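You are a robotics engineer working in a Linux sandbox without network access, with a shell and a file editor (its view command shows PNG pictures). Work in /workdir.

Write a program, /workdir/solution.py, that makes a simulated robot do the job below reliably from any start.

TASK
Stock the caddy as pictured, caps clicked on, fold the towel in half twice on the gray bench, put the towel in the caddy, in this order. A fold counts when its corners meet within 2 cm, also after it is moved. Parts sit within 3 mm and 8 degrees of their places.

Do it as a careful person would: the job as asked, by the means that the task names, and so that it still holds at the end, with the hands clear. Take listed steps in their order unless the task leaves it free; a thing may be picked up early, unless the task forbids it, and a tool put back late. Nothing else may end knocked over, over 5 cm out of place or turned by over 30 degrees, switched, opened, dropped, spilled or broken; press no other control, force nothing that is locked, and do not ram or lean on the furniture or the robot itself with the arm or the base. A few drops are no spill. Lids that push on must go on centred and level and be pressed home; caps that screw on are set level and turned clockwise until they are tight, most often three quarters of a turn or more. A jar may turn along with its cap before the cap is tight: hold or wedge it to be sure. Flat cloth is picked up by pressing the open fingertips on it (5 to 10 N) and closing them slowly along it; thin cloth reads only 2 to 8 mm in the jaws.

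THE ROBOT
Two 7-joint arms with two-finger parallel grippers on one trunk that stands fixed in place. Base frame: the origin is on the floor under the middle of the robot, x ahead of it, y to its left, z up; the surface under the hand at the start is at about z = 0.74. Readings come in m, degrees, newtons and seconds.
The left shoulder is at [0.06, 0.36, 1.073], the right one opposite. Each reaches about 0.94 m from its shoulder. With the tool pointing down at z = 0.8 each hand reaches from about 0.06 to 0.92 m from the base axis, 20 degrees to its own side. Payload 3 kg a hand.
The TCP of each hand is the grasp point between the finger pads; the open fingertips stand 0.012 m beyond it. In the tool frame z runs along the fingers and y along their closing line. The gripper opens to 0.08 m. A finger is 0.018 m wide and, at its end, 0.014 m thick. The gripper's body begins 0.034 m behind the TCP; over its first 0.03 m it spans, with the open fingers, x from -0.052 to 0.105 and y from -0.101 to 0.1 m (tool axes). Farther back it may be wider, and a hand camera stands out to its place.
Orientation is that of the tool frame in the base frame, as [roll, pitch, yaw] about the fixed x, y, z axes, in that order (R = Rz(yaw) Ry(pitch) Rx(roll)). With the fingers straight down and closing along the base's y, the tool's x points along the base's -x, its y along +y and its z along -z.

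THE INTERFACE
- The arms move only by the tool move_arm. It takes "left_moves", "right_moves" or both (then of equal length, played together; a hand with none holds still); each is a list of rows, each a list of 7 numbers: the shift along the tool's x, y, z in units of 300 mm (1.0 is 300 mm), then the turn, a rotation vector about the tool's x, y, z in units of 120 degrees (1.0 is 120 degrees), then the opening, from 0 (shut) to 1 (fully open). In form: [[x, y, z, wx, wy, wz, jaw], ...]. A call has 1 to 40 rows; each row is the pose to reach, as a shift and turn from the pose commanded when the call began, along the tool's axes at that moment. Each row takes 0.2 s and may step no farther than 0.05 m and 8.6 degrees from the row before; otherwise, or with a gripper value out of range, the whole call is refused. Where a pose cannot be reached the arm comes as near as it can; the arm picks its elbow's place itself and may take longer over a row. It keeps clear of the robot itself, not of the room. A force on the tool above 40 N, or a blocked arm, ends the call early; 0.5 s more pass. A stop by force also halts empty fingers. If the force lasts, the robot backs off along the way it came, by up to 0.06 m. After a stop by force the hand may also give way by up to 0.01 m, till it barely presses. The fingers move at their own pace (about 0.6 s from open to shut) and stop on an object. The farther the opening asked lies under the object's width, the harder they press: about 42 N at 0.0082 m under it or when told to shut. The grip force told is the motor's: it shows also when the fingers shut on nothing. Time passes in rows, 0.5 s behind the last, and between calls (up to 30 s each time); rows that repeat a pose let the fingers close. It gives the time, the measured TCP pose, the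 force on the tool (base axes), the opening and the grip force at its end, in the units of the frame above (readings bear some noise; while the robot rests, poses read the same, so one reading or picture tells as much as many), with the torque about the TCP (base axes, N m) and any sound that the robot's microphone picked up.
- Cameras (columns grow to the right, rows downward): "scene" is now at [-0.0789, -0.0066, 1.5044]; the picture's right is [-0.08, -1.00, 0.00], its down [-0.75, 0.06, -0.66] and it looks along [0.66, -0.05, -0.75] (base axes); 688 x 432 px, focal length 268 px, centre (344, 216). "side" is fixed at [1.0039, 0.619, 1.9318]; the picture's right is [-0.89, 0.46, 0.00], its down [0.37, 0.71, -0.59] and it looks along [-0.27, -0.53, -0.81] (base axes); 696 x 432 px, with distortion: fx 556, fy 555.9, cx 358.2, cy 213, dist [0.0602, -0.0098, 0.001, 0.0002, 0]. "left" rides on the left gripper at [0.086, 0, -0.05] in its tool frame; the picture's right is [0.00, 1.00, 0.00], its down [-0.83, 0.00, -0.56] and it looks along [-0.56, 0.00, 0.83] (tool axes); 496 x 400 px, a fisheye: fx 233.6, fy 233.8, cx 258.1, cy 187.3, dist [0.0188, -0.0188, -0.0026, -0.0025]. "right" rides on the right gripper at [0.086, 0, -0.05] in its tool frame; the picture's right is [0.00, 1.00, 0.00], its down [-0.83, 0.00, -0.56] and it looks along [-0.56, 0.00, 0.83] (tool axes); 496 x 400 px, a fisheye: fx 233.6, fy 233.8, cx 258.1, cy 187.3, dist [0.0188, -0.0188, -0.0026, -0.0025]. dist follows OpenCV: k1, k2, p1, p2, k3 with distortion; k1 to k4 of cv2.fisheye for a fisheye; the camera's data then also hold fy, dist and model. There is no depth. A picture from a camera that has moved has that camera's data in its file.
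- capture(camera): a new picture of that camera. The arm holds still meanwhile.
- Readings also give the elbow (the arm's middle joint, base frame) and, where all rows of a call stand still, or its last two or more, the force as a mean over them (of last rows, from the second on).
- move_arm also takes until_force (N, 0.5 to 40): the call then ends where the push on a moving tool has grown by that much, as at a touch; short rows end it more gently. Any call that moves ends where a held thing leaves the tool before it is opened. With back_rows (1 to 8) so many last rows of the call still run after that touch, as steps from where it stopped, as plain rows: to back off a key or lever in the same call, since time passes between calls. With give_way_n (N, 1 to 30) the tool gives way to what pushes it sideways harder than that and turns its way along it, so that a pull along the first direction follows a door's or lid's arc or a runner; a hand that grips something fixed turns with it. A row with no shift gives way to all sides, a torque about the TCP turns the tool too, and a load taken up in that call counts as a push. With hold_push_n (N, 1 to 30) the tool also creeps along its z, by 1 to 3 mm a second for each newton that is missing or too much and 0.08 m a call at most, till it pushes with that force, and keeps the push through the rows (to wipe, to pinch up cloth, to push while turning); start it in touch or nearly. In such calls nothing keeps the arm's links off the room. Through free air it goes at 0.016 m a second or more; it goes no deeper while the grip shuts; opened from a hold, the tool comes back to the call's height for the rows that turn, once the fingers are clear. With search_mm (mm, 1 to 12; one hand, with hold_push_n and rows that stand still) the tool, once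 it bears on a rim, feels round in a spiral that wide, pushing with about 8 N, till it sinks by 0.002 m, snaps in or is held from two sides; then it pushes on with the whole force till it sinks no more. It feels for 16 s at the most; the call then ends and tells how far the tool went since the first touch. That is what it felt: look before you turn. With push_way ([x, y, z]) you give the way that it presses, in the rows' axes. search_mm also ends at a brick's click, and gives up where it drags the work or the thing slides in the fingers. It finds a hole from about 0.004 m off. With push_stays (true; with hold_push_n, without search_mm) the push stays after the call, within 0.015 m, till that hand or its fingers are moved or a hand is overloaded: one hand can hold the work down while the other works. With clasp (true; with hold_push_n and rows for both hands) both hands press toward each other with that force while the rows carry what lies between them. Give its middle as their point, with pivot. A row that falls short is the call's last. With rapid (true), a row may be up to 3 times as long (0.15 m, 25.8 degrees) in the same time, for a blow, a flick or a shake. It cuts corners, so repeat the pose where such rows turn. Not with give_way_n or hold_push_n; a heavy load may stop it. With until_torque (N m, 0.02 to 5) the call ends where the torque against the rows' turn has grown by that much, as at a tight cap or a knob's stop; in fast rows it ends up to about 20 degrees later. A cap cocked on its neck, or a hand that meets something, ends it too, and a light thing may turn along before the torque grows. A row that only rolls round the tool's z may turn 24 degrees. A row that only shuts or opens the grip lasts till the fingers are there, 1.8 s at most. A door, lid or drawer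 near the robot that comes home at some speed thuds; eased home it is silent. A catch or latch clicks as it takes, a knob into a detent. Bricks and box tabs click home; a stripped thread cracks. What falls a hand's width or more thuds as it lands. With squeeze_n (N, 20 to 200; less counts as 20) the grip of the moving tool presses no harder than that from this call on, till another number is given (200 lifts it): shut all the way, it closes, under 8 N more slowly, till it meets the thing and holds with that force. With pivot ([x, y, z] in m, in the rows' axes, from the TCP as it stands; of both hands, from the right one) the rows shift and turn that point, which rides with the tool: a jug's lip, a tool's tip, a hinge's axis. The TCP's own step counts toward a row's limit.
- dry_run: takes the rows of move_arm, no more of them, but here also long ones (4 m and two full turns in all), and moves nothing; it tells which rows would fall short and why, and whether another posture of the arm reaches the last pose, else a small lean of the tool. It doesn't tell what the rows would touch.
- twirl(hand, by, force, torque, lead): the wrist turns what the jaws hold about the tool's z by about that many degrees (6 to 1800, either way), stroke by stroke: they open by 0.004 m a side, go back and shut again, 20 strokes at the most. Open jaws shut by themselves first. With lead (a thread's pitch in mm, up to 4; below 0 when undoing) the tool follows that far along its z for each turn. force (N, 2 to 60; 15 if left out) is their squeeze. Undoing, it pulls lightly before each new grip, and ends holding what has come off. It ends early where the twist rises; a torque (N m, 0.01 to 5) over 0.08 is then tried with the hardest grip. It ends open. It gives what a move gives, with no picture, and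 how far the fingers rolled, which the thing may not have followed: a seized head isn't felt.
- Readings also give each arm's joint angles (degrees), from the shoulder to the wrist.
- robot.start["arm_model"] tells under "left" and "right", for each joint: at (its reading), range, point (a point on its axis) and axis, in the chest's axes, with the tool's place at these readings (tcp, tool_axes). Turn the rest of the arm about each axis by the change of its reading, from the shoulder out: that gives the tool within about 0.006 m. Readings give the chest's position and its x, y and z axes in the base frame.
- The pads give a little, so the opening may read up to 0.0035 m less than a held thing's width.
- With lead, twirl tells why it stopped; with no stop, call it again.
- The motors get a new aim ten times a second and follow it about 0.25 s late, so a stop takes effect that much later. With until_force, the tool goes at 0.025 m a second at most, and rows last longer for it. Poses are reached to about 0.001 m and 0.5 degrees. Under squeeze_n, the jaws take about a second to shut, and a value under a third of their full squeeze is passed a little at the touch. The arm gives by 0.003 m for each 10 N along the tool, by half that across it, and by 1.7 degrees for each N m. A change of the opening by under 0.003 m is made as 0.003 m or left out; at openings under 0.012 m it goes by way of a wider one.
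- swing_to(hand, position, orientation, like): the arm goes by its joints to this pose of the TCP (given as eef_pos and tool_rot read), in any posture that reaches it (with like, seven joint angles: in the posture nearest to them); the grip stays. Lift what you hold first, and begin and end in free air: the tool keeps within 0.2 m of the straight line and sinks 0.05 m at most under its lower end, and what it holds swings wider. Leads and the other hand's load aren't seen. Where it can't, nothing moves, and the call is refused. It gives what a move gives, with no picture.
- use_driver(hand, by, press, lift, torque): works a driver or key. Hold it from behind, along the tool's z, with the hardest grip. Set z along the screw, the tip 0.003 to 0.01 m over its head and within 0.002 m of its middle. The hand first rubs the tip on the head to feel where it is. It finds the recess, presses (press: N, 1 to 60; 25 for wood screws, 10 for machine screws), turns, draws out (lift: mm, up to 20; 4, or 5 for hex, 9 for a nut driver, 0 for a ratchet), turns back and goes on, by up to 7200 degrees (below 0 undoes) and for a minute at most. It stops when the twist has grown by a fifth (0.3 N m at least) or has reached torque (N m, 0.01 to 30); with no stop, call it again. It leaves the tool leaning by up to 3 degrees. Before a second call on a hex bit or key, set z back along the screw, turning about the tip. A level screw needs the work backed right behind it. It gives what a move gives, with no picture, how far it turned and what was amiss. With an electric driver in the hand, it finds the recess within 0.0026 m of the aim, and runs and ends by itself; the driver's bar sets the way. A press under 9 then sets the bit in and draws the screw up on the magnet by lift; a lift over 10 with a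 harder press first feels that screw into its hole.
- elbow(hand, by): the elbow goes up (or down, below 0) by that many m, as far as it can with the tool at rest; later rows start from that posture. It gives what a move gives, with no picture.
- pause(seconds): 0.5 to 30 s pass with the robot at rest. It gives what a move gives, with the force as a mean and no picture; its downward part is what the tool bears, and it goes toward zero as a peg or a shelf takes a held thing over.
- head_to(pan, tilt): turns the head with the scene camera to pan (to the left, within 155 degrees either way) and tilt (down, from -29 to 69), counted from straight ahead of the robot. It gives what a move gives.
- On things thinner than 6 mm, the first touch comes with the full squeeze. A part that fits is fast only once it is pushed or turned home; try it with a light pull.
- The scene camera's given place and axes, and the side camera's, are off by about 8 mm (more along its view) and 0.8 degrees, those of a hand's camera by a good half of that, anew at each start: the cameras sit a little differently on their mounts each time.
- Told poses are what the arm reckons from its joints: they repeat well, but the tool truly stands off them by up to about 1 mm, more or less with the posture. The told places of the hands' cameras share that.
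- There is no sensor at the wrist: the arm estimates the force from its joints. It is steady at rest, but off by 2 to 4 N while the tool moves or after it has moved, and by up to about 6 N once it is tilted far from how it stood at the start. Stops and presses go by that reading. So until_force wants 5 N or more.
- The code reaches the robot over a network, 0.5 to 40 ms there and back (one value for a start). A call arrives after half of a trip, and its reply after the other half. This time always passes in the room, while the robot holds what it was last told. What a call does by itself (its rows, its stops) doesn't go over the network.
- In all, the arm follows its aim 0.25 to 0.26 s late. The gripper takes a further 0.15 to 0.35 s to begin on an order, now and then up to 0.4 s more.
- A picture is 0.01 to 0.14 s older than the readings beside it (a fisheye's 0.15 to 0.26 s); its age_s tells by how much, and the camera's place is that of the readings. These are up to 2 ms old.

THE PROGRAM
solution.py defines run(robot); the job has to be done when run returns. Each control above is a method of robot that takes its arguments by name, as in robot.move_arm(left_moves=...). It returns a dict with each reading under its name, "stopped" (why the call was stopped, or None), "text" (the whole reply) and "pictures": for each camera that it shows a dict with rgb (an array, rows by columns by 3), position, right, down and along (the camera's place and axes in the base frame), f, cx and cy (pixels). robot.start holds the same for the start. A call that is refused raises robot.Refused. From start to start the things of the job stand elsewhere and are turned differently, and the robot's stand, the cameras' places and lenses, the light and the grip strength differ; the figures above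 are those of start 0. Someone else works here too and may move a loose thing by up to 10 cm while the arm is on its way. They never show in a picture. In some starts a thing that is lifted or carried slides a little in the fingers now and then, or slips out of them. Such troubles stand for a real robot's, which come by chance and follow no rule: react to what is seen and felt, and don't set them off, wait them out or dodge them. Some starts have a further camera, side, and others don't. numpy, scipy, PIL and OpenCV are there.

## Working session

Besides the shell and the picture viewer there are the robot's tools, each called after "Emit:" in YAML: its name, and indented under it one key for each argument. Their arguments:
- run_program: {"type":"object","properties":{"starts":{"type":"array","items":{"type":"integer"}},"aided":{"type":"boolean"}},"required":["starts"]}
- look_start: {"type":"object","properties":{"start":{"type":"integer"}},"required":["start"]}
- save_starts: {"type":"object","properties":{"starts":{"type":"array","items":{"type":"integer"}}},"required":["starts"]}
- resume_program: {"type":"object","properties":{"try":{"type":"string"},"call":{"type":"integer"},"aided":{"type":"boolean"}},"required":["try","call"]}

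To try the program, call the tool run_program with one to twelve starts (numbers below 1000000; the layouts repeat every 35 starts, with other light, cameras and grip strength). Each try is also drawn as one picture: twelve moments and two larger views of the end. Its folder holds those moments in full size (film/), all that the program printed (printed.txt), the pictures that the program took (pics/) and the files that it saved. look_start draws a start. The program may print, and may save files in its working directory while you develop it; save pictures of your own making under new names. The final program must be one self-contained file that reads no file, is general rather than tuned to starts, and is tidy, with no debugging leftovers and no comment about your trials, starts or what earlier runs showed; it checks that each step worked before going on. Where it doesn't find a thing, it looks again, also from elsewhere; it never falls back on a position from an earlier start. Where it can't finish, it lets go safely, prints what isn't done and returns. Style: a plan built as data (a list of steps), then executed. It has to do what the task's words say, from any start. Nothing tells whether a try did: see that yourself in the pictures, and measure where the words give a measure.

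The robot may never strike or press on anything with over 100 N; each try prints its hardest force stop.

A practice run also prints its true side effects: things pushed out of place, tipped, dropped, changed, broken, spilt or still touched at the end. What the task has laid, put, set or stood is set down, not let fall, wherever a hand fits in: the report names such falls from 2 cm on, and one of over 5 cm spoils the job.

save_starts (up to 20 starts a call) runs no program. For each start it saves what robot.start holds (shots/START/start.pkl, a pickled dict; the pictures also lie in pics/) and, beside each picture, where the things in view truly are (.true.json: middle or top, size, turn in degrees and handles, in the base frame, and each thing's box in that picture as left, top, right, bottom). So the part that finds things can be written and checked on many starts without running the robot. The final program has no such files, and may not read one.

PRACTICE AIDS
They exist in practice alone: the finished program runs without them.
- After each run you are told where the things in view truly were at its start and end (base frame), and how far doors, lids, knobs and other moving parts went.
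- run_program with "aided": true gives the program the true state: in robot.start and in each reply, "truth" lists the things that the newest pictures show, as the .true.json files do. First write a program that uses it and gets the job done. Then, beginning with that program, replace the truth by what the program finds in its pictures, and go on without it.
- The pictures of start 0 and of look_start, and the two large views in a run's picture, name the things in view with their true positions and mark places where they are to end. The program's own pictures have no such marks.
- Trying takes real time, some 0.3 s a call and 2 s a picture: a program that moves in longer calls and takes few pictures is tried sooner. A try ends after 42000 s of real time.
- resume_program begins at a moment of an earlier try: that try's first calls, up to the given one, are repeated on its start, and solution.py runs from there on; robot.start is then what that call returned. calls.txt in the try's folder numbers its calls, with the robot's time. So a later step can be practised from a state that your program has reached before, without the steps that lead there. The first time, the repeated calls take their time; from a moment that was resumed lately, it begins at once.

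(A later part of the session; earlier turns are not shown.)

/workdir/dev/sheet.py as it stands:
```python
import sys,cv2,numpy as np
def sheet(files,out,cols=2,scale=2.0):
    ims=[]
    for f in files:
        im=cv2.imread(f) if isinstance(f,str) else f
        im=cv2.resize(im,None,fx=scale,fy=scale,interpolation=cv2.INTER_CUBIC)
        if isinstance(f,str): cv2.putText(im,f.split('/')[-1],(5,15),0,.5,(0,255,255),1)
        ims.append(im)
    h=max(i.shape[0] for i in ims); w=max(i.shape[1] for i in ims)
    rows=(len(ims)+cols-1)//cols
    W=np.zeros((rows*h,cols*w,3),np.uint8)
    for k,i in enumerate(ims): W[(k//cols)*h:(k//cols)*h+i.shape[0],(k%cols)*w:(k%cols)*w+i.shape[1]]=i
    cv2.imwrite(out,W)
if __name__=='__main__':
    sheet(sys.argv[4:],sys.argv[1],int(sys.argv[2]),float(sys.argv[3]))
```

```bash
cd /workdir && cat src/c_shapes.py src/d_motion.py && cat dev/mk2.sh dev/spy.py dev/lib.py
```

```text
# ---------------------------------------------------------------- shapes

def subdivided(line, step):
    line = np.asarray(line, float)
    return np.vstack([np.linspace(a, b, int(np.ceil(norm(b - a) / step)), endpoint=False)
                      for a, b in zip(line, line[1:])] + [line[-1]])


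def circle(diameter, sides=32):
    return np.array([heading(a)[:2] for a in np.linspace(0, 360, sides + 1)]) * diameter / 2


def rectangle(x, y):
    return np.array([(1, -1), (1, 1), (-1, 1), (-1, -1), (1, -1)]) * [x / 2, y / 2]


class Shape:
    """Short pieces of edge, each with the normals of the faces that meet there, and a cloud of surface points."""

    def __init__(self, starts, ends, first, second, outward, cloud):
        self.middles, self.pieces = (starts + ends) / 2, ends - starts
        self.first, self.second, self.outward, self.cloud = first, second, outward, cloud

    def rim(self, place, eye):
        """Middles, pieces and outward directions of the outline as seen from the eye."""
        sight = apply(inverse(place), eye) - self.middles
        on = np.sum(self.first * sight, 1) * np.sum(self.second * sight, 1) < 0
        out = unit(np.cross(self.pieces[on], sight[on]))
        out *= np.sign(np.sum(out * self.outward[on], 1))[:, None]
        return apply(place, self.middles[on]), self.pieces[on] @ place[:3, :3].T, out @ place[:3, :3].T


def solid(section, profile, step):
    """A closed section, scaled along z by a profile of (scale, z) from the bottom to the top."""
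    size = norm(section).max()
    profile = subdivided(np.array([(0, profile[0][1]), *profile, (0, profile[-1][1])]) * [size, 1], step)
    section = subdivided(section, step)[:-1] / size
    grid = np.concatenate(np.broadcast_arrays(profile[:, None, :1] * section, profile[:, None, 1:]), 2)[..., :3]
    beside = np.roll(grid, -1, 1)
    faces = unit(np.cross(beside[1:] - grid[:-1], grid[1:] - beside[:-1]))
    starts, ends, first, second = (np.vstack([a.reshape(-1, 3), b.reshape(-1, 3)]) for a, b in (
        (beside[1:-1], grid[:-1]), (grid[1:-1], grid[1:]), (faces[:-1], np.roll(faces, 1, 1)), (faces[1:], faces)))
    convex = np.sum(np.cross(first, second) * unit(ends - starts), 1) > 0.01
    points = grid.reshape(-1, 3)
    cloud = points[np.unique(np.round(points / step), axis=0, return_index=True)[1]]
    return Shape(*(a[convex] for a in (starts, ends, first, second, first + second)), cloud)


def plate(loops, z, step, cloud):
    """The edges of a level face; it lies to the left of each loop."""
    lines = [np.insert(subdivided(loop, step), 2, z, 1) for loop in loops]
    starts, ends = np.vstack([line[:-1] for line in lines]), np.vstack([line[1:] for line in lines])
    up = np.tile(Z, (len(starts), 1))
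    return Shape(starts, ends, up, -up, np.cross(ends - starts, Z), cloud)


def turned(rot, first, last, step):
    return [turn(Z, yaw) @ rot for yaw in np.arange(first, last, step)]


@dataclasses.dataclass(eq=False)
class Kind:
    """A sort of thing: its shape about its middle, and the ways in which it can rest."""
    name: str
    shape: Shape
    rests: list
    step: float = 0.004

    def lift(self, rot):
        return -(self.shape.cloud @ rot[2]).min()


UPRIGHT = np.eye(3)
BOARD_TOP = BENCH + 0.012
POCKETS = {"yellow": (-0.1225, 0.0885), "green": (-0.1225, 0.03), "red": (-0.1225, -0.03), "blue": (-0.1225, -0.0885)}
POCKET_DEPTH = 0.018
BAY = np.array([0.029, 0.0, -0.006])

BOTTLE = Kind("bottle", solid(circle(0.036), [(0.95, -0.0435), (1, -0.0425), (1, 0.0225), (0.5, 0.0325), (0.5, 0.0435)],
                              0.005), [UPRIGHT] + turned(turn(Y, 90), 0, 360, 15))
BLOCK = Kind("block", solid(rectangle(0.0396, 0.0246), [(1, -0.0298), (1, 0.0298)], 0.004),
             [r for rot in (UPRIGHT, turn(X, 90), turn(Y, 90)) for r in turned(rot, 0, 180, 15)])
CAP = Kind("cap", solid(circle(0.026, 24), [(1, -0.008), (1, 0.008)], 0.004),
           [UPRIGHT] + turned(turn(Y, 90), 0, 180, 20) + turned(turn(Y, 35), 0, 360, 40), 0.003)
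BOARD = Kind("board", plate([rectangle(0.24, 0.16)], 0.006, 0.01,
                            solid(rectangle(0.24, 0.16), [(1, -0.006), (1, 0.006)], 0.006).cloud),
             turned(UPRIGHT, -90, 90, 6), 0.01)
TUB = Kind("tub", solid(rectangle(0.212, 0.132), [(0.93, -0.03), (1, 0.03)], 0.01), turned(UPRIGHT, -90, 90, 10), 0.012)
CADDY = Kind("caddy", plate([rectangle(0.31, 0.24)] + [
    (circle(0.038) if colour in ("yellow", "green") else rectangle(0.0268, 0.0419))[::-1] + at
    for colour, at in POCKETS.items()], 0.012, 0.004,
    solid(rectangle(0.31, 0.24), [(1, -0.012), (1, 0.012)], 0.01).cloud), turned(UPRIGHT, -30, 31, 4), 0.006)


# ---------------------------------------------------------------- fitting shapes to pictures

def refine(shape, colour, views, guess, slack, axes=UPRIGHT, reaches=(5, 3, 2)):
    """The place that lays the shape's outline on the colour's edges, and the share of the outline that fits.

    slack tells how far the guess may be off along (m) and about (degrees) the given axes."""
    prior = np.kron(np.eye(2), axes.T) / (np.array(slack) * np.repeat([1, np.pi / 180], 3))[:, None]
    place = guess
    for reach in reaches:
        rows, offsets, sures, lengths = [], [], [], []
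        for view in views:
            points, pieces, outs = shape.rim(place, view.eye)
            pixels = view.project(points)
            along, across = view.project(points + pieces) - pixels, view.project(points + 0.001 * outs) - pixels
            normals = unit(along[:, ::-1] * [-1, 1] + 1e-9)
            gain = np.sum(normals * across, 1)[:, None]
            normals *= np.sign(gain)
            offset, sure = view.edges(colour, pixels, normals, reach)
            rows.append(np.hstack([outs, np.cross(points - place[:3, 3], outs)]) * abs(gain) / 0.001)
            offsets.append(offset)
            sures.append(sure)
            lengths.append(norm(along) * (lookup(view.map("clear"), pixels + 2 * normals) > 0.9))
        rows, offsets, sures, lengths = map(np.concatenate, (rows, offsets, sures, lengths))
        moved = np.r_[place[:3, 3] - guess[:3, 3], Rotation.from_matrix(place[:3, :3] @ guess[:3, :3].T).as_rotvec()]
        change = np.zeros(6)
        for scale in (0.6 * reach, 0.4 * reach, 0.25 * reach, 0.25 * reach):
            weighted = rows.T * (lengths * sures / (1 + ((offsets - rows @ change) / scale) ** 2))
            change = np.linalg.solve(weighted @ rows + prior.T @ prior, weighted @ offsets - prior.T @ prior @ moved)
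        place = pose(place[:3, 3] + change[:3], Rotation.from_rotvec(change[3:]).as_matrix() @ place[:3, :3])
    fitting = sures * ramp(abs(offsets - rows @ change), 1.5, 0.5)
    return place, fitting @ lengths / (lengths.sum() + 10)


def contrast(shape, colour, views, place, shifts, width):
    """For each shift of the place: how much more of the colour lies just inside the outline than outside."""
    total, count = 0, 1e-9
    for view in views:
        points, pieces, outs = shape.rim(place, view.eye)
        sparse = slice(None, None, len(points) // 60 + 1)
        points, lengths, outs = points[sparse] + shifts[:, None], norm(pieces[sparse]), outs[sparse] * width
        inner, outer = view.project(points - outs), view.project(points + outs)
        clear = lookup(view.map("clear"), outer) * lengths / lengths.sum()
        total = total + np.sum((lookup(view.map(colour), inner) - lookup(view.map(colour), outer)) * clear, 1)
        count = count + clear.sum(1)
    return total / (count + 0.5)


def hunt(kind, colour, views, near, span=0.016):
    """The best fit of a thing at rest within the span of a place."""
    line = np.arange(-span, span + 1e-6, kind.step)
    loose = kind in (BOTTLE, BLOCK, CAP)
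    shifts = np.array(list(itertools.product(line, line, (0.001, BOARD_TOP - BENCH) if loose else (0,))))
    guesses = []
    for rot in kind.rests:
        place = pose(at_height(near, BENCH + kind.lift(rot)), rot)
        scores = contrast(kind.shape, colour, views, place, shifts, 0.75 * kind.step)
        guesses.append((scores.max(), shifted(place, shifts[scores.argmax()])))
    guesses.sort(key=lambda guess: -guess[0])
    slack = (0.01, 0.01, 0.002, 6, 6, 20) if loose else (0.02, 0.02, 1e-4, 0.05, 0.05, 10)
    reaches = (5, 3, 2, 2) if loose else (9, 5, 3, 2)
    return max((refine(kind.shape, colour, views, guess, slack, reaches=reaches) for _, guess in guesses[:4]),
               key=lambda fit: fit[1])


def blobs(colour, views, low, high, size, count=4):
    """Places between two corners where the views agree on a patch of the colour of about that size."""
    grid = np.mgrid[low[0]:high[0]:0.004, low[1]:high[1]:0.004, 0:1].reshape(3, -1).T
    shape = (len(np.arange(low[0], high[0], 0.004)), -1)
    votes = []
    for z in BENCH + np.array([0.01, 0.022] if colour == "black" else [0.015, 0.04, 0.07]):
        clear = np.array([v.sample("clear", grid + z * Z) for v in views])
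        seen = np.array([v.sample(colour, grid + z * Z) for v in views]) * clear
        vote = (seen.sum(0) / (clear.sum(0) + 0.7)).reshape(shape) ** 2
        votes.append(ndimage.gaussian_filter(vote, size / 0.016) - ndimage.gaussian_filter(vote, size / 0.006))
    votes = np.max(votes, 0)
    peaks = np.flatnonzero((votes == ndimage.maximum_filter(votes, 9)) & (votes > 0.01))
    return grid[peaks[np.argsort(-votes.flat[peaks])][:count]]


def hollow_end_down(place, views):
    """The cap's place with its z toward the closed end, and how plainly the views show which end that is."""
    ring = np.insert(circle(2, 16), 2, 0, 1)
    evidence = 0.0
    for view, end in itertools.product(views, (-1, 1)):
        facing = end * place[:3, 2] @ unit(view.eye - place[:3, 3])
        inner = apply(place, np.vstack([ring * r for r in (0.003, 0.0055, 0.0075)]) + end * 0.008 * Z)
        outer = apply(place, ring * 0.0112 + end * 0.008 * Z)
        shown = min(view.sample("clear", outer).min(), 1 - max(view.sample(c, inner).mean() for c in COLOURS) * 4)
        share = np.percentile(view.sample("light", inner), 12) / (np.percentile(view.sample("light", outer), 35) + 0.01)
        evidence += end * ramp(facing, 0.2, 0.5) * max(shown, 0) * np.clip((share - 0.75) / 0.15, -1, 1)
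        DEBUG.append((end,round(facing,2),round(shown,2),round(share,2)))
    return (place if evidence >= 0 else place @ pose((0, 0, 0), turn(X, 180))), abs(evidence)


# ---------------------------------------------------------------- motion

GAZE = np.array([-0.44, 0.0, 0.9])


class Trouble(Exception):
    """A step cannot go on as planned."""


class Body:
    """Both arms, driven by poses in the base frame and openings in metres."""

    def __init__(self, robot):
        self.robot = robot
        self.reply = robot.start
        self.arms = {h: Arm(robot.start, h) for h in HANDS}
        self.jaw = {h: min(self.width(h), OPEN) for h in HANDS}
        self.mount = {h: np.zeros(6) for h in HANDS}

    def tcp(self, hand):
        rot = Rotation.from_euler("xyz", self.reply[hand + "_tool_rot"], degrees=True)
        return pose(self.reply[hand + "_eef_pos"], rot.as_matrix())

    def joints(self, hand):
        return np.radians(self.reply[hand + "_joint angles"])

    def width(self, hand):
        return self.reply[hand + "_gripper_width"]

    def force(self, hand):
        return np.array(self.reply[hand + "_force"])

    def play(self, paths, jaws, **options):
        """Runs one row for each pose; tells why it was stopped, if it was."""
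        for first in range(0, len(jaws), 40):
            part, moves = slice(first, first + 40), {}
            for hand, path in paths.items():
                steps = inverse(self.tcp(hand)) @ np.array(path[part])
                spins = Rotation.from_matrix(steps[:, :3, :3]).as_rotvec(degrees=True)
                grip = [self.jaw[hand] if j is None else j for j in jaws[part]]
                moves[hand + "_moves"] = np.column_stack([steps[:, :3, 3] / 0.3, spins / 120,
                                                          np.clip(grip, 0, OPEN) / OPEN]).tolist()
                self.jaw[hand] = grip[-1]
            self.reply = self.robot.move_arm(**moves, **options)
            if self.reply["stopped"]:
                break
        return self.reply["stopped"]

    def move(self, goals, jaw=None, step=0.04, rows=1, **options):
        """Takes each hand through its pose or poses, the hands in step."""
        legs = {h: [self.tcp(h), *np.reshape(g, (-1, 4, 4))] for h, g in goals.items()}
        paths = {h: [] for h in goals}
        for ends in zip(*(zip(leg, leg[1:]) for leg in legs.values())):
            count = max(max(norm(b[:3, 3] - a[:3, 3]) / step, angle_between(a, b) / 7.5, rows) for a, b in ends)
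            for hand, (a, b) in zip(goals, ends):
                paths[hand] += [blend(a, b, s) for s in np.linspace(0, 1, int(np.ceil(count)) + 1)[1:]]
        return self.play(paths, [jaw] * len(paths[hand]), **options)

    def shift(self, hands, by, **options):
        return self.move({h: shifted(self.tcp(h), by) for h in hands}, **options)

    def route(self, hand, goal, height):
        """Up to the height, across and down, turning the way that the joints would."""
        arm, start, now = self.arms[hand], self.tcp(hand), self.joints(hand)
        a, b = (at_height(t[:3, 3], max(t[2, 3], height)) for t in (start, goal))
        shares = np.linspace(0, 1, 4)
        rots = arm.forward(now + shares[:, None] * (arm.solve(goal)[0] - now))[0]
        rots[0], rots[-1] = start[:3, :3], goal[:3, :3]
        return [pose(a + (b - a) * s, rot) for s, rot in zip(shares, rots)] + [goal]

    def travel(self, goals, height=0.0, jaw=None):
        """A move through free air that has to arrive."""
        stopped = self.move({h: self.route(h, g, height) for h, g in goals.items()}, jaw)
        if stopped:
            raise Trouble(stopped)
        for hand, goal in goals.items():
            if not self.is_at(hand, goal):
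                self.unwind(hand, goal)

    def is_at(self, hand, goal):
        return norm(self.tcp(hand)[:3, 3] - goal[:3, 3]) < 0.008 and angle_between(self.tcp(hand), goal) < 3

    def unwind(self, hand, goal):
        """Reaches the goal from above by a swing into an elbow-up posture."""
        self.shift([hand], Z * max(0.97 - self.tcp(hand)[2, 3], 0))
        high = shifted(goal, Z * max(0.97 - goal[2, 3], 0))
        try:
            self.reply = self.robot.swing_to(
                hand=hand, position=high[:3, 3].tolist(), like=np.degrees(self.arms[hand].solve(high)[0][0]).tolist(),
                orientation=Rotation.from_matrix(goal[:3, :3]).as_euler("xyz", degrees=True).tolist())
        except self.robot.Refused as refusal:
            raise Trouble(f"the {hand} hand cannot get there: {refusal}") from None
        if self.move({hand: goal}) or not self.is_at(hand, goal):
            raise Trouble(f"the {hand} hand fell short")

    def rest(self):
        self.reply = self.robot.pause(seconds=0.5)

    def look(self, hand):
        """A picture of the hand's camera, taken once the arm has come to rest."""
        self.rest()
        picture = self.robot.capture(camera=hand)["pictures"][hand]
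        return View(picture, hand, self.tcp(hand), self.width(hand)).corrected(self.mount[hand])

    def gaze(self, hand, target, rot, distance):
        """The pose that has the target well in view, drawn toward the shoulder where it is out of reach."""
        arm = self.arms[hand]
        goal = pose(target - rot @ (GAZE * distance + CAMERA), rot)
        options = np.array([shifted(goal, level(arm.base - target) * back) for back in np.arange(0, 0.3, 0.02)])
        return options[np.argmax(arm.solve(options)[1] > 3)]
#!/bin/bash
# builds solution.py from src + dev harness + stdin (def trial(robot))
cd /workdir; cat src/*.py dev/spy.py > solution.py; cat >> solution.py
cat >> solution.py <<'F'
def run(robot):
    spy=Spy(robot); t=time.process_time()
    try: trial(spy)
    except Exception: log(traceback.format_exc()[-900:])
    log('END calls',len(spy.calls),'cpu %.0f'%(time.process_time()-t)); spy.save()
F
python -c "import ast;ast.parse(open('/workdir/solution.py').read())"


# ---- dev harness
import pickle, time, traceback, os, builtins
np.set_printoptions(precision=4,suppress=True,linewidth=200)
_f=open('log.txt','w')
def log(*a):
    _f.write(' '.join(map(str,a))+'\n'); _f.flush()
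def mm(v): return np.round(np.array(v)*1000,1).tolist()
def start_no():
    try: return int(os.getcwd().split('start')[-1].split('_')[0])
    except Exception: return -1
def _strip(r):
    r=dict(r)
    if r.get('pictures'): r['pictures']={k:{**{a:b for a,b in p.items() if a!='rgb'},'png':cv2.imencode('.png',np.asarray(p['rgb']))[1]} for k,p in r['pictures'].items()}
    return r
class Spy:
    def __init__(s,robot):
        s.r=robot; s.start=robot.start; s.Refused=robot.Refused; s.calls=[('start',{},_strip(robot.start))]; s.truth=robot.start.get('truth')
    def __getattr__(s,name):
        def f(**kw):
            try: r=getattr(s.r,name)(**kw)
            except s.Refused as e:
                s.calls.append((name,kw,str(e))); log('  #%d REFUSED'%(len(s.calls)-1),name,str(e)[:200]); raise
            s.calls.append((name,kw,_strip(r)))
            if r.get('truth'): s.truth=r['truth']
            ex=[l for l in r['text'].split('\n') if l and not l.startswith(('time','left_','right_','chest','head','truth')) and 'joints allow' not in l] if name not in('capture',) else []
            if ex: log('  #%d t%.0f'%(len(s.calls)-1,r.get('time',0)),name,' | '.join(ex)[:260])
            return r
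        return f
    def save(s): pickle.dump(s.calls,open('calls.pkl','wb'))
import sys,json,glob,pickle,os,time
sys.path.insert(0,'/workdir/dev')
exec(compile(''.join(open(f).read() for f in sorted(glob.glob('/workdir/src/*.py'))),'/workdir/dev/all.py','exec'))
open('/workdir/dev/all.py','w').write(''.join(open(f).read() for f in sorted(glob.glob('/workdir/src/*.py'))))
from sheet import sheet
np.set_printoptions(precision=4,suppress=True,linewidth=200)
def mm(v): return np.round(np.array(v)*1000,1).tolist()
def load(f):
    d=json.load(open(f[:-4]+'.json')); d['rgb']=cv2.imread(f)[...,::-1].copy(); return View(d)
def top(v,c,u,z,half=(.2,.2),res=.001):
    "rectified: picture up = u"
    e=np.cross(u,Z); a=np.arange(half[0],-half[0],-res); b=np.arange(-half[1],half[1],res)
    P=at_height(c,z)+a[:,None,None]*u+b[None,:,None]*e
    return v.sample(P)[...,::-1].copy()
def runs(*tags): return [r for t in tags for r in sorted(glob.glob('/workdir/runs/%s*'%t),key=lambda r:int(r.split('start')[-1]))]
def calls(run):
    C=pickle.load(open(run+'/calls.pkl','rb'))
    for n,kw,r in C:
        if isinstance(r,dict):
            for p in (r.get('pictures') or {}).values(): p['rgb']=cv2.imdecode(p['png'],1)
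    return C
def views(run):
    "all hand views of a run (with .no, .truth) and the calls"
    C=calls(run); out=[]; last=C[0][2]
    for i,(n,kw,r) in enumerate(C):
        if not isinstance(r,dict): continue
        if 'left_eef_pos' in r: last=r
        if n=='capture' and kw['camera'] in HANDS:
            h=kw['camera']
            T=pose(last[h+'_eef_pos'],Rotation.from_euler('xyz',last[h+'_tool_rot'],degrees=True).as_matrix())
            v=View(r['pictures'][h],h,T,last[h+'_gripper_width']); v.no=i; v.truth=r.get('truth'); out.append(v)
    return out,C
def truths(C):
    seen={}
    for n,kw,r in C:
        if isinstance(r,dict):
            for t in r.get('truth') or []:
                if 'centre' in t: seen.setdefault((t['name'],tuple(np.round(t['centre'],2)) if 'cap' in t['name'] else 0),t)
    return list(seen.values())
def draw(v,fits,scale=2):
    im=cv2.resize((v.rgb[...,::-1]*255).astype(np.uint8),None,fx=scale,fy=scale,interpolation=cv2.INTER_CUBIC)
    for shape,T in fits:
        p,d,o=shape.rim(T,v.eye)
        for a,b in zip(v.project(p-d/2),v.project(p+d/2)): cv2.line(im,tuple((((a+.5)*scale-.5)*8).astype(int).tolist()),tuple((((b+.5)*scale-.5)*8).astype(int).tolist()),(255,0,255),1,cv2.LINE_AA,3)
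    return im
NAMES={'polish bottle':(BOTTLE,'yellow'),'cleaner bottle':(BOTTLE,'green'),'red buffing block':(BLOCK,'red'),'blue buffing block':(BLOCK,'blue'),'black bottle cap':(CAP,'black')}
def tilt_of(T): return np.degrees(np.arccos(np.clip(T[2,2],-1,1)))
```

```bash
cd /workdir && cat dev/xcore.py && sed -n 1,175p dev/xcloth.py
```

```text
import numpy as np, time, pickle, cv2
from scipy.spatial.transform import Rotation as Rot
np.set_printoptions(precision=4,suppress=True,linewidth=200)
def pose(p,R):
    T=np.eye(4);T[:3,:3]=R;T[:3,3]=p;return T
_f=open('log.txt','w')
def print(*a):
    _f.write(' '.join(map(str,a))+'\n'); _f.flush()
DOWN=np.diag([-1.,1,-1])
def Rz(a): return Rot.from_euler('z',a,degrees=True).as_matrix()
def Ry(a): return Rot.from_euler('y',a,degrees=True).as_matrix()
def Rx(a): return Rot.from_euler('x',a,degrees=True).as_matrix()
def blend(A,B,t):
    rv=Rot.from_matrix(A[:3,:3].T@B[:3,:3]).as_rotvec()
    return pose(A[:3,3]+(B[:3,3]-A[:3,3])*t,A[:3,:3]@Rot.from_rotvec(rv*t).as_matrix())
def ang(A,B): return np.degrees(Rot.from_matrix(A[:3,:3].T@B[:3,:3]).magnitude())
class Bot:
    def __init__(s,robot):
        s.r=robot; s.last=robot.start; s.log=[]
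        s.cmd={h:s.meas(h) for h in('left','right')}; s.jaw={h:min(1,s.last[h+'_gripper_width']/.08) for h in('left','right')}
    def meas(s,h):
        return pose(s.last[h+'_eef_pos'],Rot.from_euler('xyz',s.last[h+'_tool_rot'],degrees=True).as_matrix())
    def rows(s,h,Ts,jaws):
        A=np.linalg.inv(s.cmd[h]); out=[]
        for T,j in zip(Ts,jaws):
            D=A@T
            out.append([*map(float,D[:3,3]/.3),*map(float,Rot.from_matrix(D[:3,:3]).as_rotvec(degrees=True)/120),float(j)])
        return out
    def go(s,paths,jaw=None,step=.04,n=None,ramp=False,quiet=True,**kw):
        paths={h:(p if isinstance(p,list) else [p]) for h,p in paths.items()}
        m=len(next(iter(paths.values()))); tr={h:[] for h in paths}; prev=dict(s.cmd)
        for i in range(m):
            k=n or int(max(max(1,np.ceil(np.linalg.norm(p[i][:3,3]-prev[h][:3,3])/step),np.ceil(ang(p[i],prev[h])/8)) for h,p in paths.items()))
            for h,p in paths.items():
                tr[h]+=[blend(prev[h],p[i],(j+1)/k) for j in range(k)]; prev[h]=p[i]
        N=len(tr[h]); J={h:(np.linspace(s.jaw[h],jaw,N+1)[1:] if ramp else [s.jaw[h] if jaw is None else jaw]*N) for h in paths}
        for a in range(0,N,40):
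            s.last=s.r.move_arm(**{h+'_moves':s.rows(h,tr[h][a:a+40],J[h][a:a+40]) for h in paths},**kw)
            for h in paths:
                s.jaw[h]=J[h][a:a+40][-1]; T=tr[h][a:a+40][-1]; M=s.meas(h)
                s.cmd[h]=M if s.last['stopped'] or ang(M,T)>3 or 'hold_push_n' in kw or np.linalg.norm(M[:3,3]-T[:3,3])>.004 else T
            if s.last['stopped']: break
        if not quiet:
          for h in paths:
            print('go',h,paths[h][-1][:3,3],'n',N,'->',s.last[h+'_eef_pos'],s.last[h+'_tool_rot'],'F',s.last[h+'_force'],'w',s.last[h+'_gripper_width'],s.last[h+'_gripper_force'],str(s.last['stopped'])[:90],'t',s.last['time'])
        ex=[l for l in s.last['text'].split('\n') if not l.startswith(('time','left_','right_','chest','head','stop')) and 'joints allow' not in l]
        if ex: print('   ',ex)
        s.log.append(s.last)
        return s.last
    def up(s,hs,dz,**kw): return s.go({h:pose(s.cmd[h][:3,3]+[0,0,dz],s.cmd[h][:3,:3]) for h in hs},**kw)
    def cap(s,c):
        r=s.r.capture(camera=c); s.log.append(r); return r
    def towel(s,c='side'):
        r=s.cap(c); t=[t for t in r['truth'] if t['name']=='towel']
        if t: s.tw=t[0]; return np.array(t[0]['own_corners'])
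        if t: print('   towel',t[0]['own_corners'],t[0].get('top_z'),t[0].get('lies_open'),{k:v for k,v in t[0].items() if k not in('name','centre','corners','own_corners','top_z','lies_open','box')}); return np.array(t[0]['own_corners'])
    def save(s): pickle.dump([s.r.start]+s.log,open('log.pkl','wb'))
import os,json,itertools
Z=np.array([0,0,1.])
def unit(v): v=np.array(v,float); return v/np.linalg.norm(v)
def at(p,z): return np.array([p[0],p[1],z])
def facing(y):
    "tool down, tool y along y"
    y=unit([y[0],y[1],0]); return np.column_stack([np.cross(y,-Z),y,-Z])
REC={}
def mm(v): return np.round(np.array(v)*1000).astype(int).tolist()
def gaps(b,tag):
    C=b.towel()
    if C is None: C=b.towel('scene')
    d=lambda i,j:np.round((C[i]-C[j])[:2]*1000).astype(int).tolist()
    mx=max(np.linalg.norm(C[i]-C[j]) for i,j in itertools.combinations(range(4),2))
    print('  ',tag,'03',d(0,3),'12',d(1,2),'01',d(0,1),'32',d(3,2),'max',round(mx*1000),'top',b.tw['top_z'],b.tw['lies_open'])
    REC[tag]=C.tolist(); return C
def touch(b,h,z=.742):
    T=b.cmd[h].copy(); T[2,3]=z
    b.go({h:T},step=.002,until_force=5)
def close(b,H,F,n,shift=None):
    for k in range(3):
        r=b.go({h:pose(b.cmd[h][:3,3]+(0 if shift is None else shift),b.cmd[h][:3,:3]) for h in H},n=n,jaw=0,ramp=True,hold_push_n=F)
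        print('   pinch',[(r[h+'_gripper_width'],r[h+'_gripper_force'],r[h+'_eef_pos'][2]) for h in H],str(r['stopped'])[:70])
        if not r['stopped']: break
        for h in H: b.jaw[h]=min(1,r[h+'_gripper_width']/.08)
        shift=None
def lay(b,H,way,travel,end_z,tilt,n=12,flat=.04,step=.025):
    way=np.array(way,float); S={h:b.cmd[h].copy() for h in H}; ax=np.cross([0,0,1],way)
    path={h:[] for h in H}
    for t in np.linspace(0,1,n+1)[1:]:
        u=min(1,t*travel/(travel-flat))
        for h in H:
            p=S[h][:3,3]+way*t*travel; p[2]=S[h][2,3]+(end_z-S[h][2,3])*u
            path[h].append(pose(p,Rot.from_rotvec(ax*tilt*u,degrees=True).as_matrix()@S[h][:3,:3]))
    b.go(path,step=step)
def letgo(b,H,way,Rs,fw=.03,jaw=1):
    way=np.array(way,float)
    b.go({h:pose(b.cmd[h][:3,3]+way*fw,b.cmd[h][:3,:3]) for h in H},n=6,jaw=jaw,ramp=True)
    b.go({h:pose(b.cmd[h][:3,3]+way*.01+[0,0,.08],Rs[h]) for h in H},step=.02)
def fold1(b,w=.045,F=6,iy=.05,tilt=15,zend=.775,travel=.24,bias=0,fw=.03,xs=.10,mix=0):
    H=('left','right'); sg={'left':1,'right':-1}
    C=b.towel('side'); c=C.mean(0)
    ey=unit(C[0]+C[3]-C[1]-C[2]); ex=unit(C[2]+C[3]-C[0]-C[1]); ey=unit(ey*(1-mix)+mix*np.cross(Z,ex)); ex=np.cross(ey,Z)
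    P={h:c+ex*bias+ey*sg[h]*(.171-iy) for h in H}; R={h:facing(ex*sg[h]) for h in H}
    b.go({h:[pose(at(P[h],.92),R[h]),pose(at(P[h],.76),R[h])] for h in H},jaw=w/.08)
    for h in H: touch(b,h)
    close(b,H,F,14); print('   moved',mm((b.towel()-C)@ex),b.tw['top_z'])
    b.go({h:pose(at(P[h],.935),R[h]) for h in H},step=.02)
    b.go({h:pose(at(P[h]+ex*xs,.925),R[h]) for h in H},step=.02)
    lay(b,H,-ex,travel,zend,tilt)
    letgo(b,H,-ex,R,fw); C=gaps(b,'f1')
    b.go({'left':pose([.45,.35,1.0],DOWN)})
    return C
def fold2(b,C,w=.08,dx=0,F=10,n=14,bias=0,tilt=15,zend=.78,travel=.24,fw=.03,pics=True):
    h='right'; H=[h]
    ey=unit((C[0]+C[3]-C[1]-C[2])*[1,1,0]); ex=np.cross(ey,Z); R=facing(ey)
    c=C.mean(0)+ex*(dx-.083)+ey*bias
    b.go({h:[pose(at(c,.86),R),pose(at(c,.772),R)]},jaw=w/.08); touch(b,h)
    close(b,H,F,n); print('   moved',mm((b.towel()-C)@ey),b.tw['top_z']); b.cap('right')
    b.go({h:pose(at(c,.95),R)},step=.02); print('   hang z',mm(b.towel()[:,2]),b.last[h+'_gripper_width']); b.cap('right')
    b.go({h:pose(at(c+ey*.12,.94),R)},step=.02)
    lay(b,H,-ey,travel,zend,tilt)
    letgo(b,H,-ey,{h:R},fw); C=gaps(b,'f2')
    m=C.mean(0)-ex*.083-ey*.083
    b.go({h:pose(at(m+ex*.03,.90),R)}); b.cap('right')
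    return C,ex,ey
def start_no():
    import re
    m=re.search(r'start(\d+)',os.getcwd()); return int(m.group(1)) if m else None
def lean(axis,a): return Rot.from_rotvec(np.array(axis)*a,degrees=True).as_matrix()
def fold2b(b,C,w=.048,F=16,n=14,bias=0,tilt=15,zend=.778,travel=.24,fw=.03,a=12,i0=.022,i1=.025,far='right',ys=.16):
    near='left' if far=='right' else 'right'; H=[near,far]
    ey=unit((C[0]+C[3]-C[1]-C[2])*[1,1,0]); ex=np.cross(ey,Z)
    c=C.mean(0)+ey*bias
    P={near:c-ex*(.163-i0),far:c-ex*i1}
    R={near:lean(ey,-a)@facing(ey),far:lean(ey,a)@facing(-ey)}
    sg=1 if far=='right' else -1
    b.go({far:pose(at(P[far]+ex*.05-ey*sg*.1,.95),facing(-ex*sg)),near:pose(at(P[near]+ey*sg*.25,.95),facing(ey))},jaw=w/.08)
    b.go({far:pose(at(P[far]+ex*.01,.81),R[far]),near:pose(at(P[near]+ey*sg*.25,.9),R[near])})
    b.go({near:[pose(at(P[near]-ex*.01,.81),R[near]),pose(at(P[near],.765),R[near])],far:[b.cmd[far],pose(at(P[far],.765),R[far])]})
    print('  q',b.last['left_joint angles'],b.last['right_joint angles'])
    for h in H: touch(b,h)
    close(b,H,F,n); print('   moved',mm((b.towel()-C)@ey),b.tw['top_z'])
    for h in H: b.cap(h)
    b.go({h:pose(at(P[h],.94),R[h]) for h in H},step=.02); print('   hang z',mm(b.towel()[:,2]),[b.last[h+'_gripper_width'] for h in H])
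    for h in H: b.cap(h)
    b.go({h:pose(at(P[h]+ey*ys,.93),R[h]) for h in H},step=.02)
    lay(b,H,-ey,travel,zend,tilt); gaps(b,'held')
    letgo(b,H,-ey,R,fw); C=gaps(b,'f2')
    b.go({near:pose(at(P[near]+ey*sg*.3,.98),facing(ey))})
    b.go({far:pose(at(C.mean(0)-ex*.11-ey*.083,.92),facing(-ey))}); b.cap(far)
    return C,ex,ey
def edge_pinch(b,h,E,out,R,reach=.041,w=.056,F=10,n=14,tip=1.5,z0=.768):
    "E point on the edge, out = outward normal; inner finger stays put"
    ax=np.cross(Z,out); R=lean(ax,tip)@R
    P=E-out*(reach-w/2)
    b.go({h:[pose(at(P,.84),R),pose(at(P,z0),R)]},jaw=w/.08); touch(b,h); print('   touch z',b.last[h+'_eef_pos'][2])
    Q=E-out*(reach-.002)
    for k in range(3):
        r=b.go({h:pose(at(Q,b.cmd[h][2,3]),R)},n=n,jaw=0,ramp=True,hold_push_n=F)
        print('   epinch',r[h+'_gripper_width'],r[h+'_gripper_force'],r[h+'_eef_pos'][2],r[h+'_force'],str(r['stopped'])[:70])
        if not r['stopped']: break
        b.jaw[h]=min(1,r[h+'_gripper_width']/.08)
    return Q
def fold2c(b,C,reach=.041,w=.056,F=10,tip=1.5,k=.7,tilt=20,zend=.772,short=.04,dx=0):
    h='right'
    ey=unit((C[0]+C[3]-C[1]-C[2])*[1,1,0]); ex=np.cross(ey,Z); R=facing(ey)
    A=(C[0]+C[3])/2-ex*(.083-dx); B=(C[1]+C[2])/2-ex*(.083-dx)
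    Q=edge_pinch(b,h,A,ey,R,reach,w,F,tip=tip); print('   moved',mm((b.towel()-C)@ey),b.tw['top_z']); b.cap(h)
    Eend=B+ey*short; mid=(Q+Eend)/2; rad=np.linalg.norm((Q-Eend)[:2])/2; z0=b.cmd[h][2,3]
    P=[pose(at(mid+ey*rad*np.cos(t),z0+(zend-z0)*t/np.pi+k*rad*np.sin(t)),lean(ex,tilt*t/np.pi)@R) for t in np.linspace(0,np.pi,17)[1:]]
    b.go({h:P[:8]},step=.02); print('   mid',mm(b.towel()-C),b.last[h+'_gripper_width']); b.cap(h)
    b.go({h:P[8:]},step=.02); gaps(b,'held'); b.cap(h)
    T=b.cmd[h]; b.go({h:T},n=4,jaw=.4,ramp=True)
    b.go({h:[pose(T[:3,3]-ey*.02+Z*.01,T[:3,:3]),pose(T[:3,3]-ey*.04+Z*.06,R)]},step=.01); C=gaps(b,'f2')
    b.go({h:pose(at(C.mean(0)-ex*.05+ey*.083,.90),R)},jaw=1); b.cap(h)
    return C,ex,ey
def hd(a): return np.array([np.cos(np.radians(a)),np.sin(np.radians(a)),0])
def cam(d): return Rz(np.degrees(np.arctan2(-d[1],-d[0])))@DOWN
def rel(C,c,u,e): return [mm([(p-c)@u,(p-c)@e]) for p in C]
def gaps2(b,tag,u,e,c=None):
    C=b.towel()
    d=lambda i,j:mm([(C[i]-C[j])@u,(C[i]-C[j])@e])
    mx=max(np.linalg.norm(C[i]-C[j]) for i,j in itertools.combinations(range(4),2))
    print('  ',tag,'03',d(0,3),'12',d(1,2),'01',d(0,1),'32',d(3,2),'max',round(mx*1000),'z',mm(C[:,2]-.74),'top',b.tw['top_z'],'' if c is None else rel(C[:2],c,u,e))
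    return C
def fold1r(b,th=-45,off=(-.02,.02),w=.045,F=6,iy=.05,t0=20,tilt=15,zend=.775,d0=-.13,d1=.08,fw=.03,side=0,sp=1):
    H=('left','right'); sg={'left':1,'right':-1}
    C=b.towel('side'); c=C.mean(0)
    ey=unit(C[0]+C[3]-C[1]-C[2]); ex=np.cross(ey,Z)
    P={h:c+ey*sg[h]*(.171-iy) for h in H}; R={h:facing(ex*sg[h]) for h in H}
    b.go({h:[pose(at(P[h],.92),R[h]),pose(at(P[h],.76),R[h])] for h in H},jaw=w/.08)
    for h in H: touch(b,h)
    close(b,H,F,14)
    b.go({h:pose(at(P[h],.935),R[h]) for h in H},step=.02)
    e=hd(th);u=hd(th+90);way=-e; c2=c+[*off,0]
    def pair(p,z,a,t):
        v=hd(a); return {h:pose(at(p+v*sg[h]*(.171-iy),z),lean(v,-t)@cam(v*sg[h])) for h in H}
    K=[pair(c+(c2+way*d0-u*side-c)*s,.935-.01*s,90+th*s,t0*s) for s in np.linspace(0,1,7)[1:]]
    b.go({h:[k[h] for k in K] for h in H},step=.025)
    K=[]
    for s in np.linspace(0,1,13)[1:]:
        q=min(1,s*(d1-d0)/(d1-d0-.04)); K.append(pair(c2+way*(d0+(d1-d0)*s)-u*side*(1-q),.925+(zend-.925)*q,90+th,t0+(tilt-t0)*q))
    b.go({h:[k[h] for k in K] for h in H},step=.025)
    letgo(b,H,way,{h:cam(u*sg[h]) for h in H},fw); C=gaps2(b,'f1',u,e,c2)
    return C
def fold2d(b,C,reach=.041,w=.056,F=10,tip=2,k=.7,tilt=10,zend=.772,short=.04,a=17,i0=.022,i1=.022,W=.163,rj=1,back=0):
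    H=('left','right')
    u=unit((C[0]+C[3]-C[1]-C[2])*[1,1,0]); e=np.cross(u,Z)
    A=(C[0]+C[3])/2; B=(C[1]+C[2])/2
    off={'right':-e*i0,'left':-e*(W-i1)}
    R={'right':lean(u,a)@cam(e),'left':lean(u,-a)@cam(-e)}
    ax=np.cross(Z,u); Rt={h:lean(ax,tip)@R[h] for h in H}
    P={h:A+off[h]-u*(reach-w/2) for h in H}
    b.go({'left':pose(at(P['left']-e*.12,.93),cam(-e)),'right':pose(at(P['right']+e*.06-u*.1,.93),cam(e))},jaw=w/.08)
    b.go({h:[pose(at(P[h]+(off[h]+e*W/2)*.3,.84),Rt[h]),pose(at(P[h],.775),Rt[h])] for h in H})
    for h in H: touch(b,h)
    print('   touch',[b.last[h+'_eef_pos'][2] for h in H],b.last['left_joint angles'],b.last['right_joint angles'])
    Q={h:A+off[h]-u*(reach-.002) for h in H}
    for n in range(3):
        r=b.go({h:pose(at(Q[h],b.cmd[h][2,3]),Rt[h]) for h in H},n=14,jaw=0,ramp=True,hold_push_n=F)
        print('   epinch',[(r[h+'_gripper_width'],r[h+'_eef_pos'][2]) for h in H],str(r['stopped'])[:70])
        if not r['stopped']: break
        for h in H: b.jaw[h]=min(1,r[h+'_gripper_width']/.08)
    print('   moved',mm((b.towel()-C)@u)); b.cap('right'); b.cap('left')
    L=(A-u*(reach-.002)-B-u*short)@u; z0={h:b.cmd[h][2,3] for h in H}
    path={h:[pose(at(Q[h]-u*L/2*(1-np.cos(t)),z0[h]+(zend-z0[h])*t/np.pi+k*L/2*np.sin(t)),lean(ax,-tilt*t/np.pi)@R[h]) for t in np.linspace(0,np.pi,17)[1:]] for h in H}
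    b.go(path,step=.02); gaps2(b,'held',u,e); b.cap('right')
    b.go({h:pose(b.cmd[h][:3,3]+u*back,b.cmd[h][:3,:3]) for h in H},n=8,jaw=rj,ramp=True); gaps2(b,'open',u,e); b.cap('right')
    b.go({h:pose(b.cmd[h][:3,3]-u*.01+Z*.08,R[h]) for h in H},step=.015); C=gaps2(b,'f2',u,e)
    m=C.mean(0)+u*.083-e*.083
    b.go({'left':pose(at(m-e*.25+u*.1,.98),cam(-e))})
    b.go({'right':pose(at(m-e*.03,.90),cam(e))},jaw=1); b.cap('right')
    return C,u,e
def fold2m(b,C,w=.05,F=20,n=14,a=17,i0=.02,i1=.025,W=.163,t0=10,tilt=15,zend=.778,d0=-.12,d1=.09,fw=.03,bias=0,stage=0):
```

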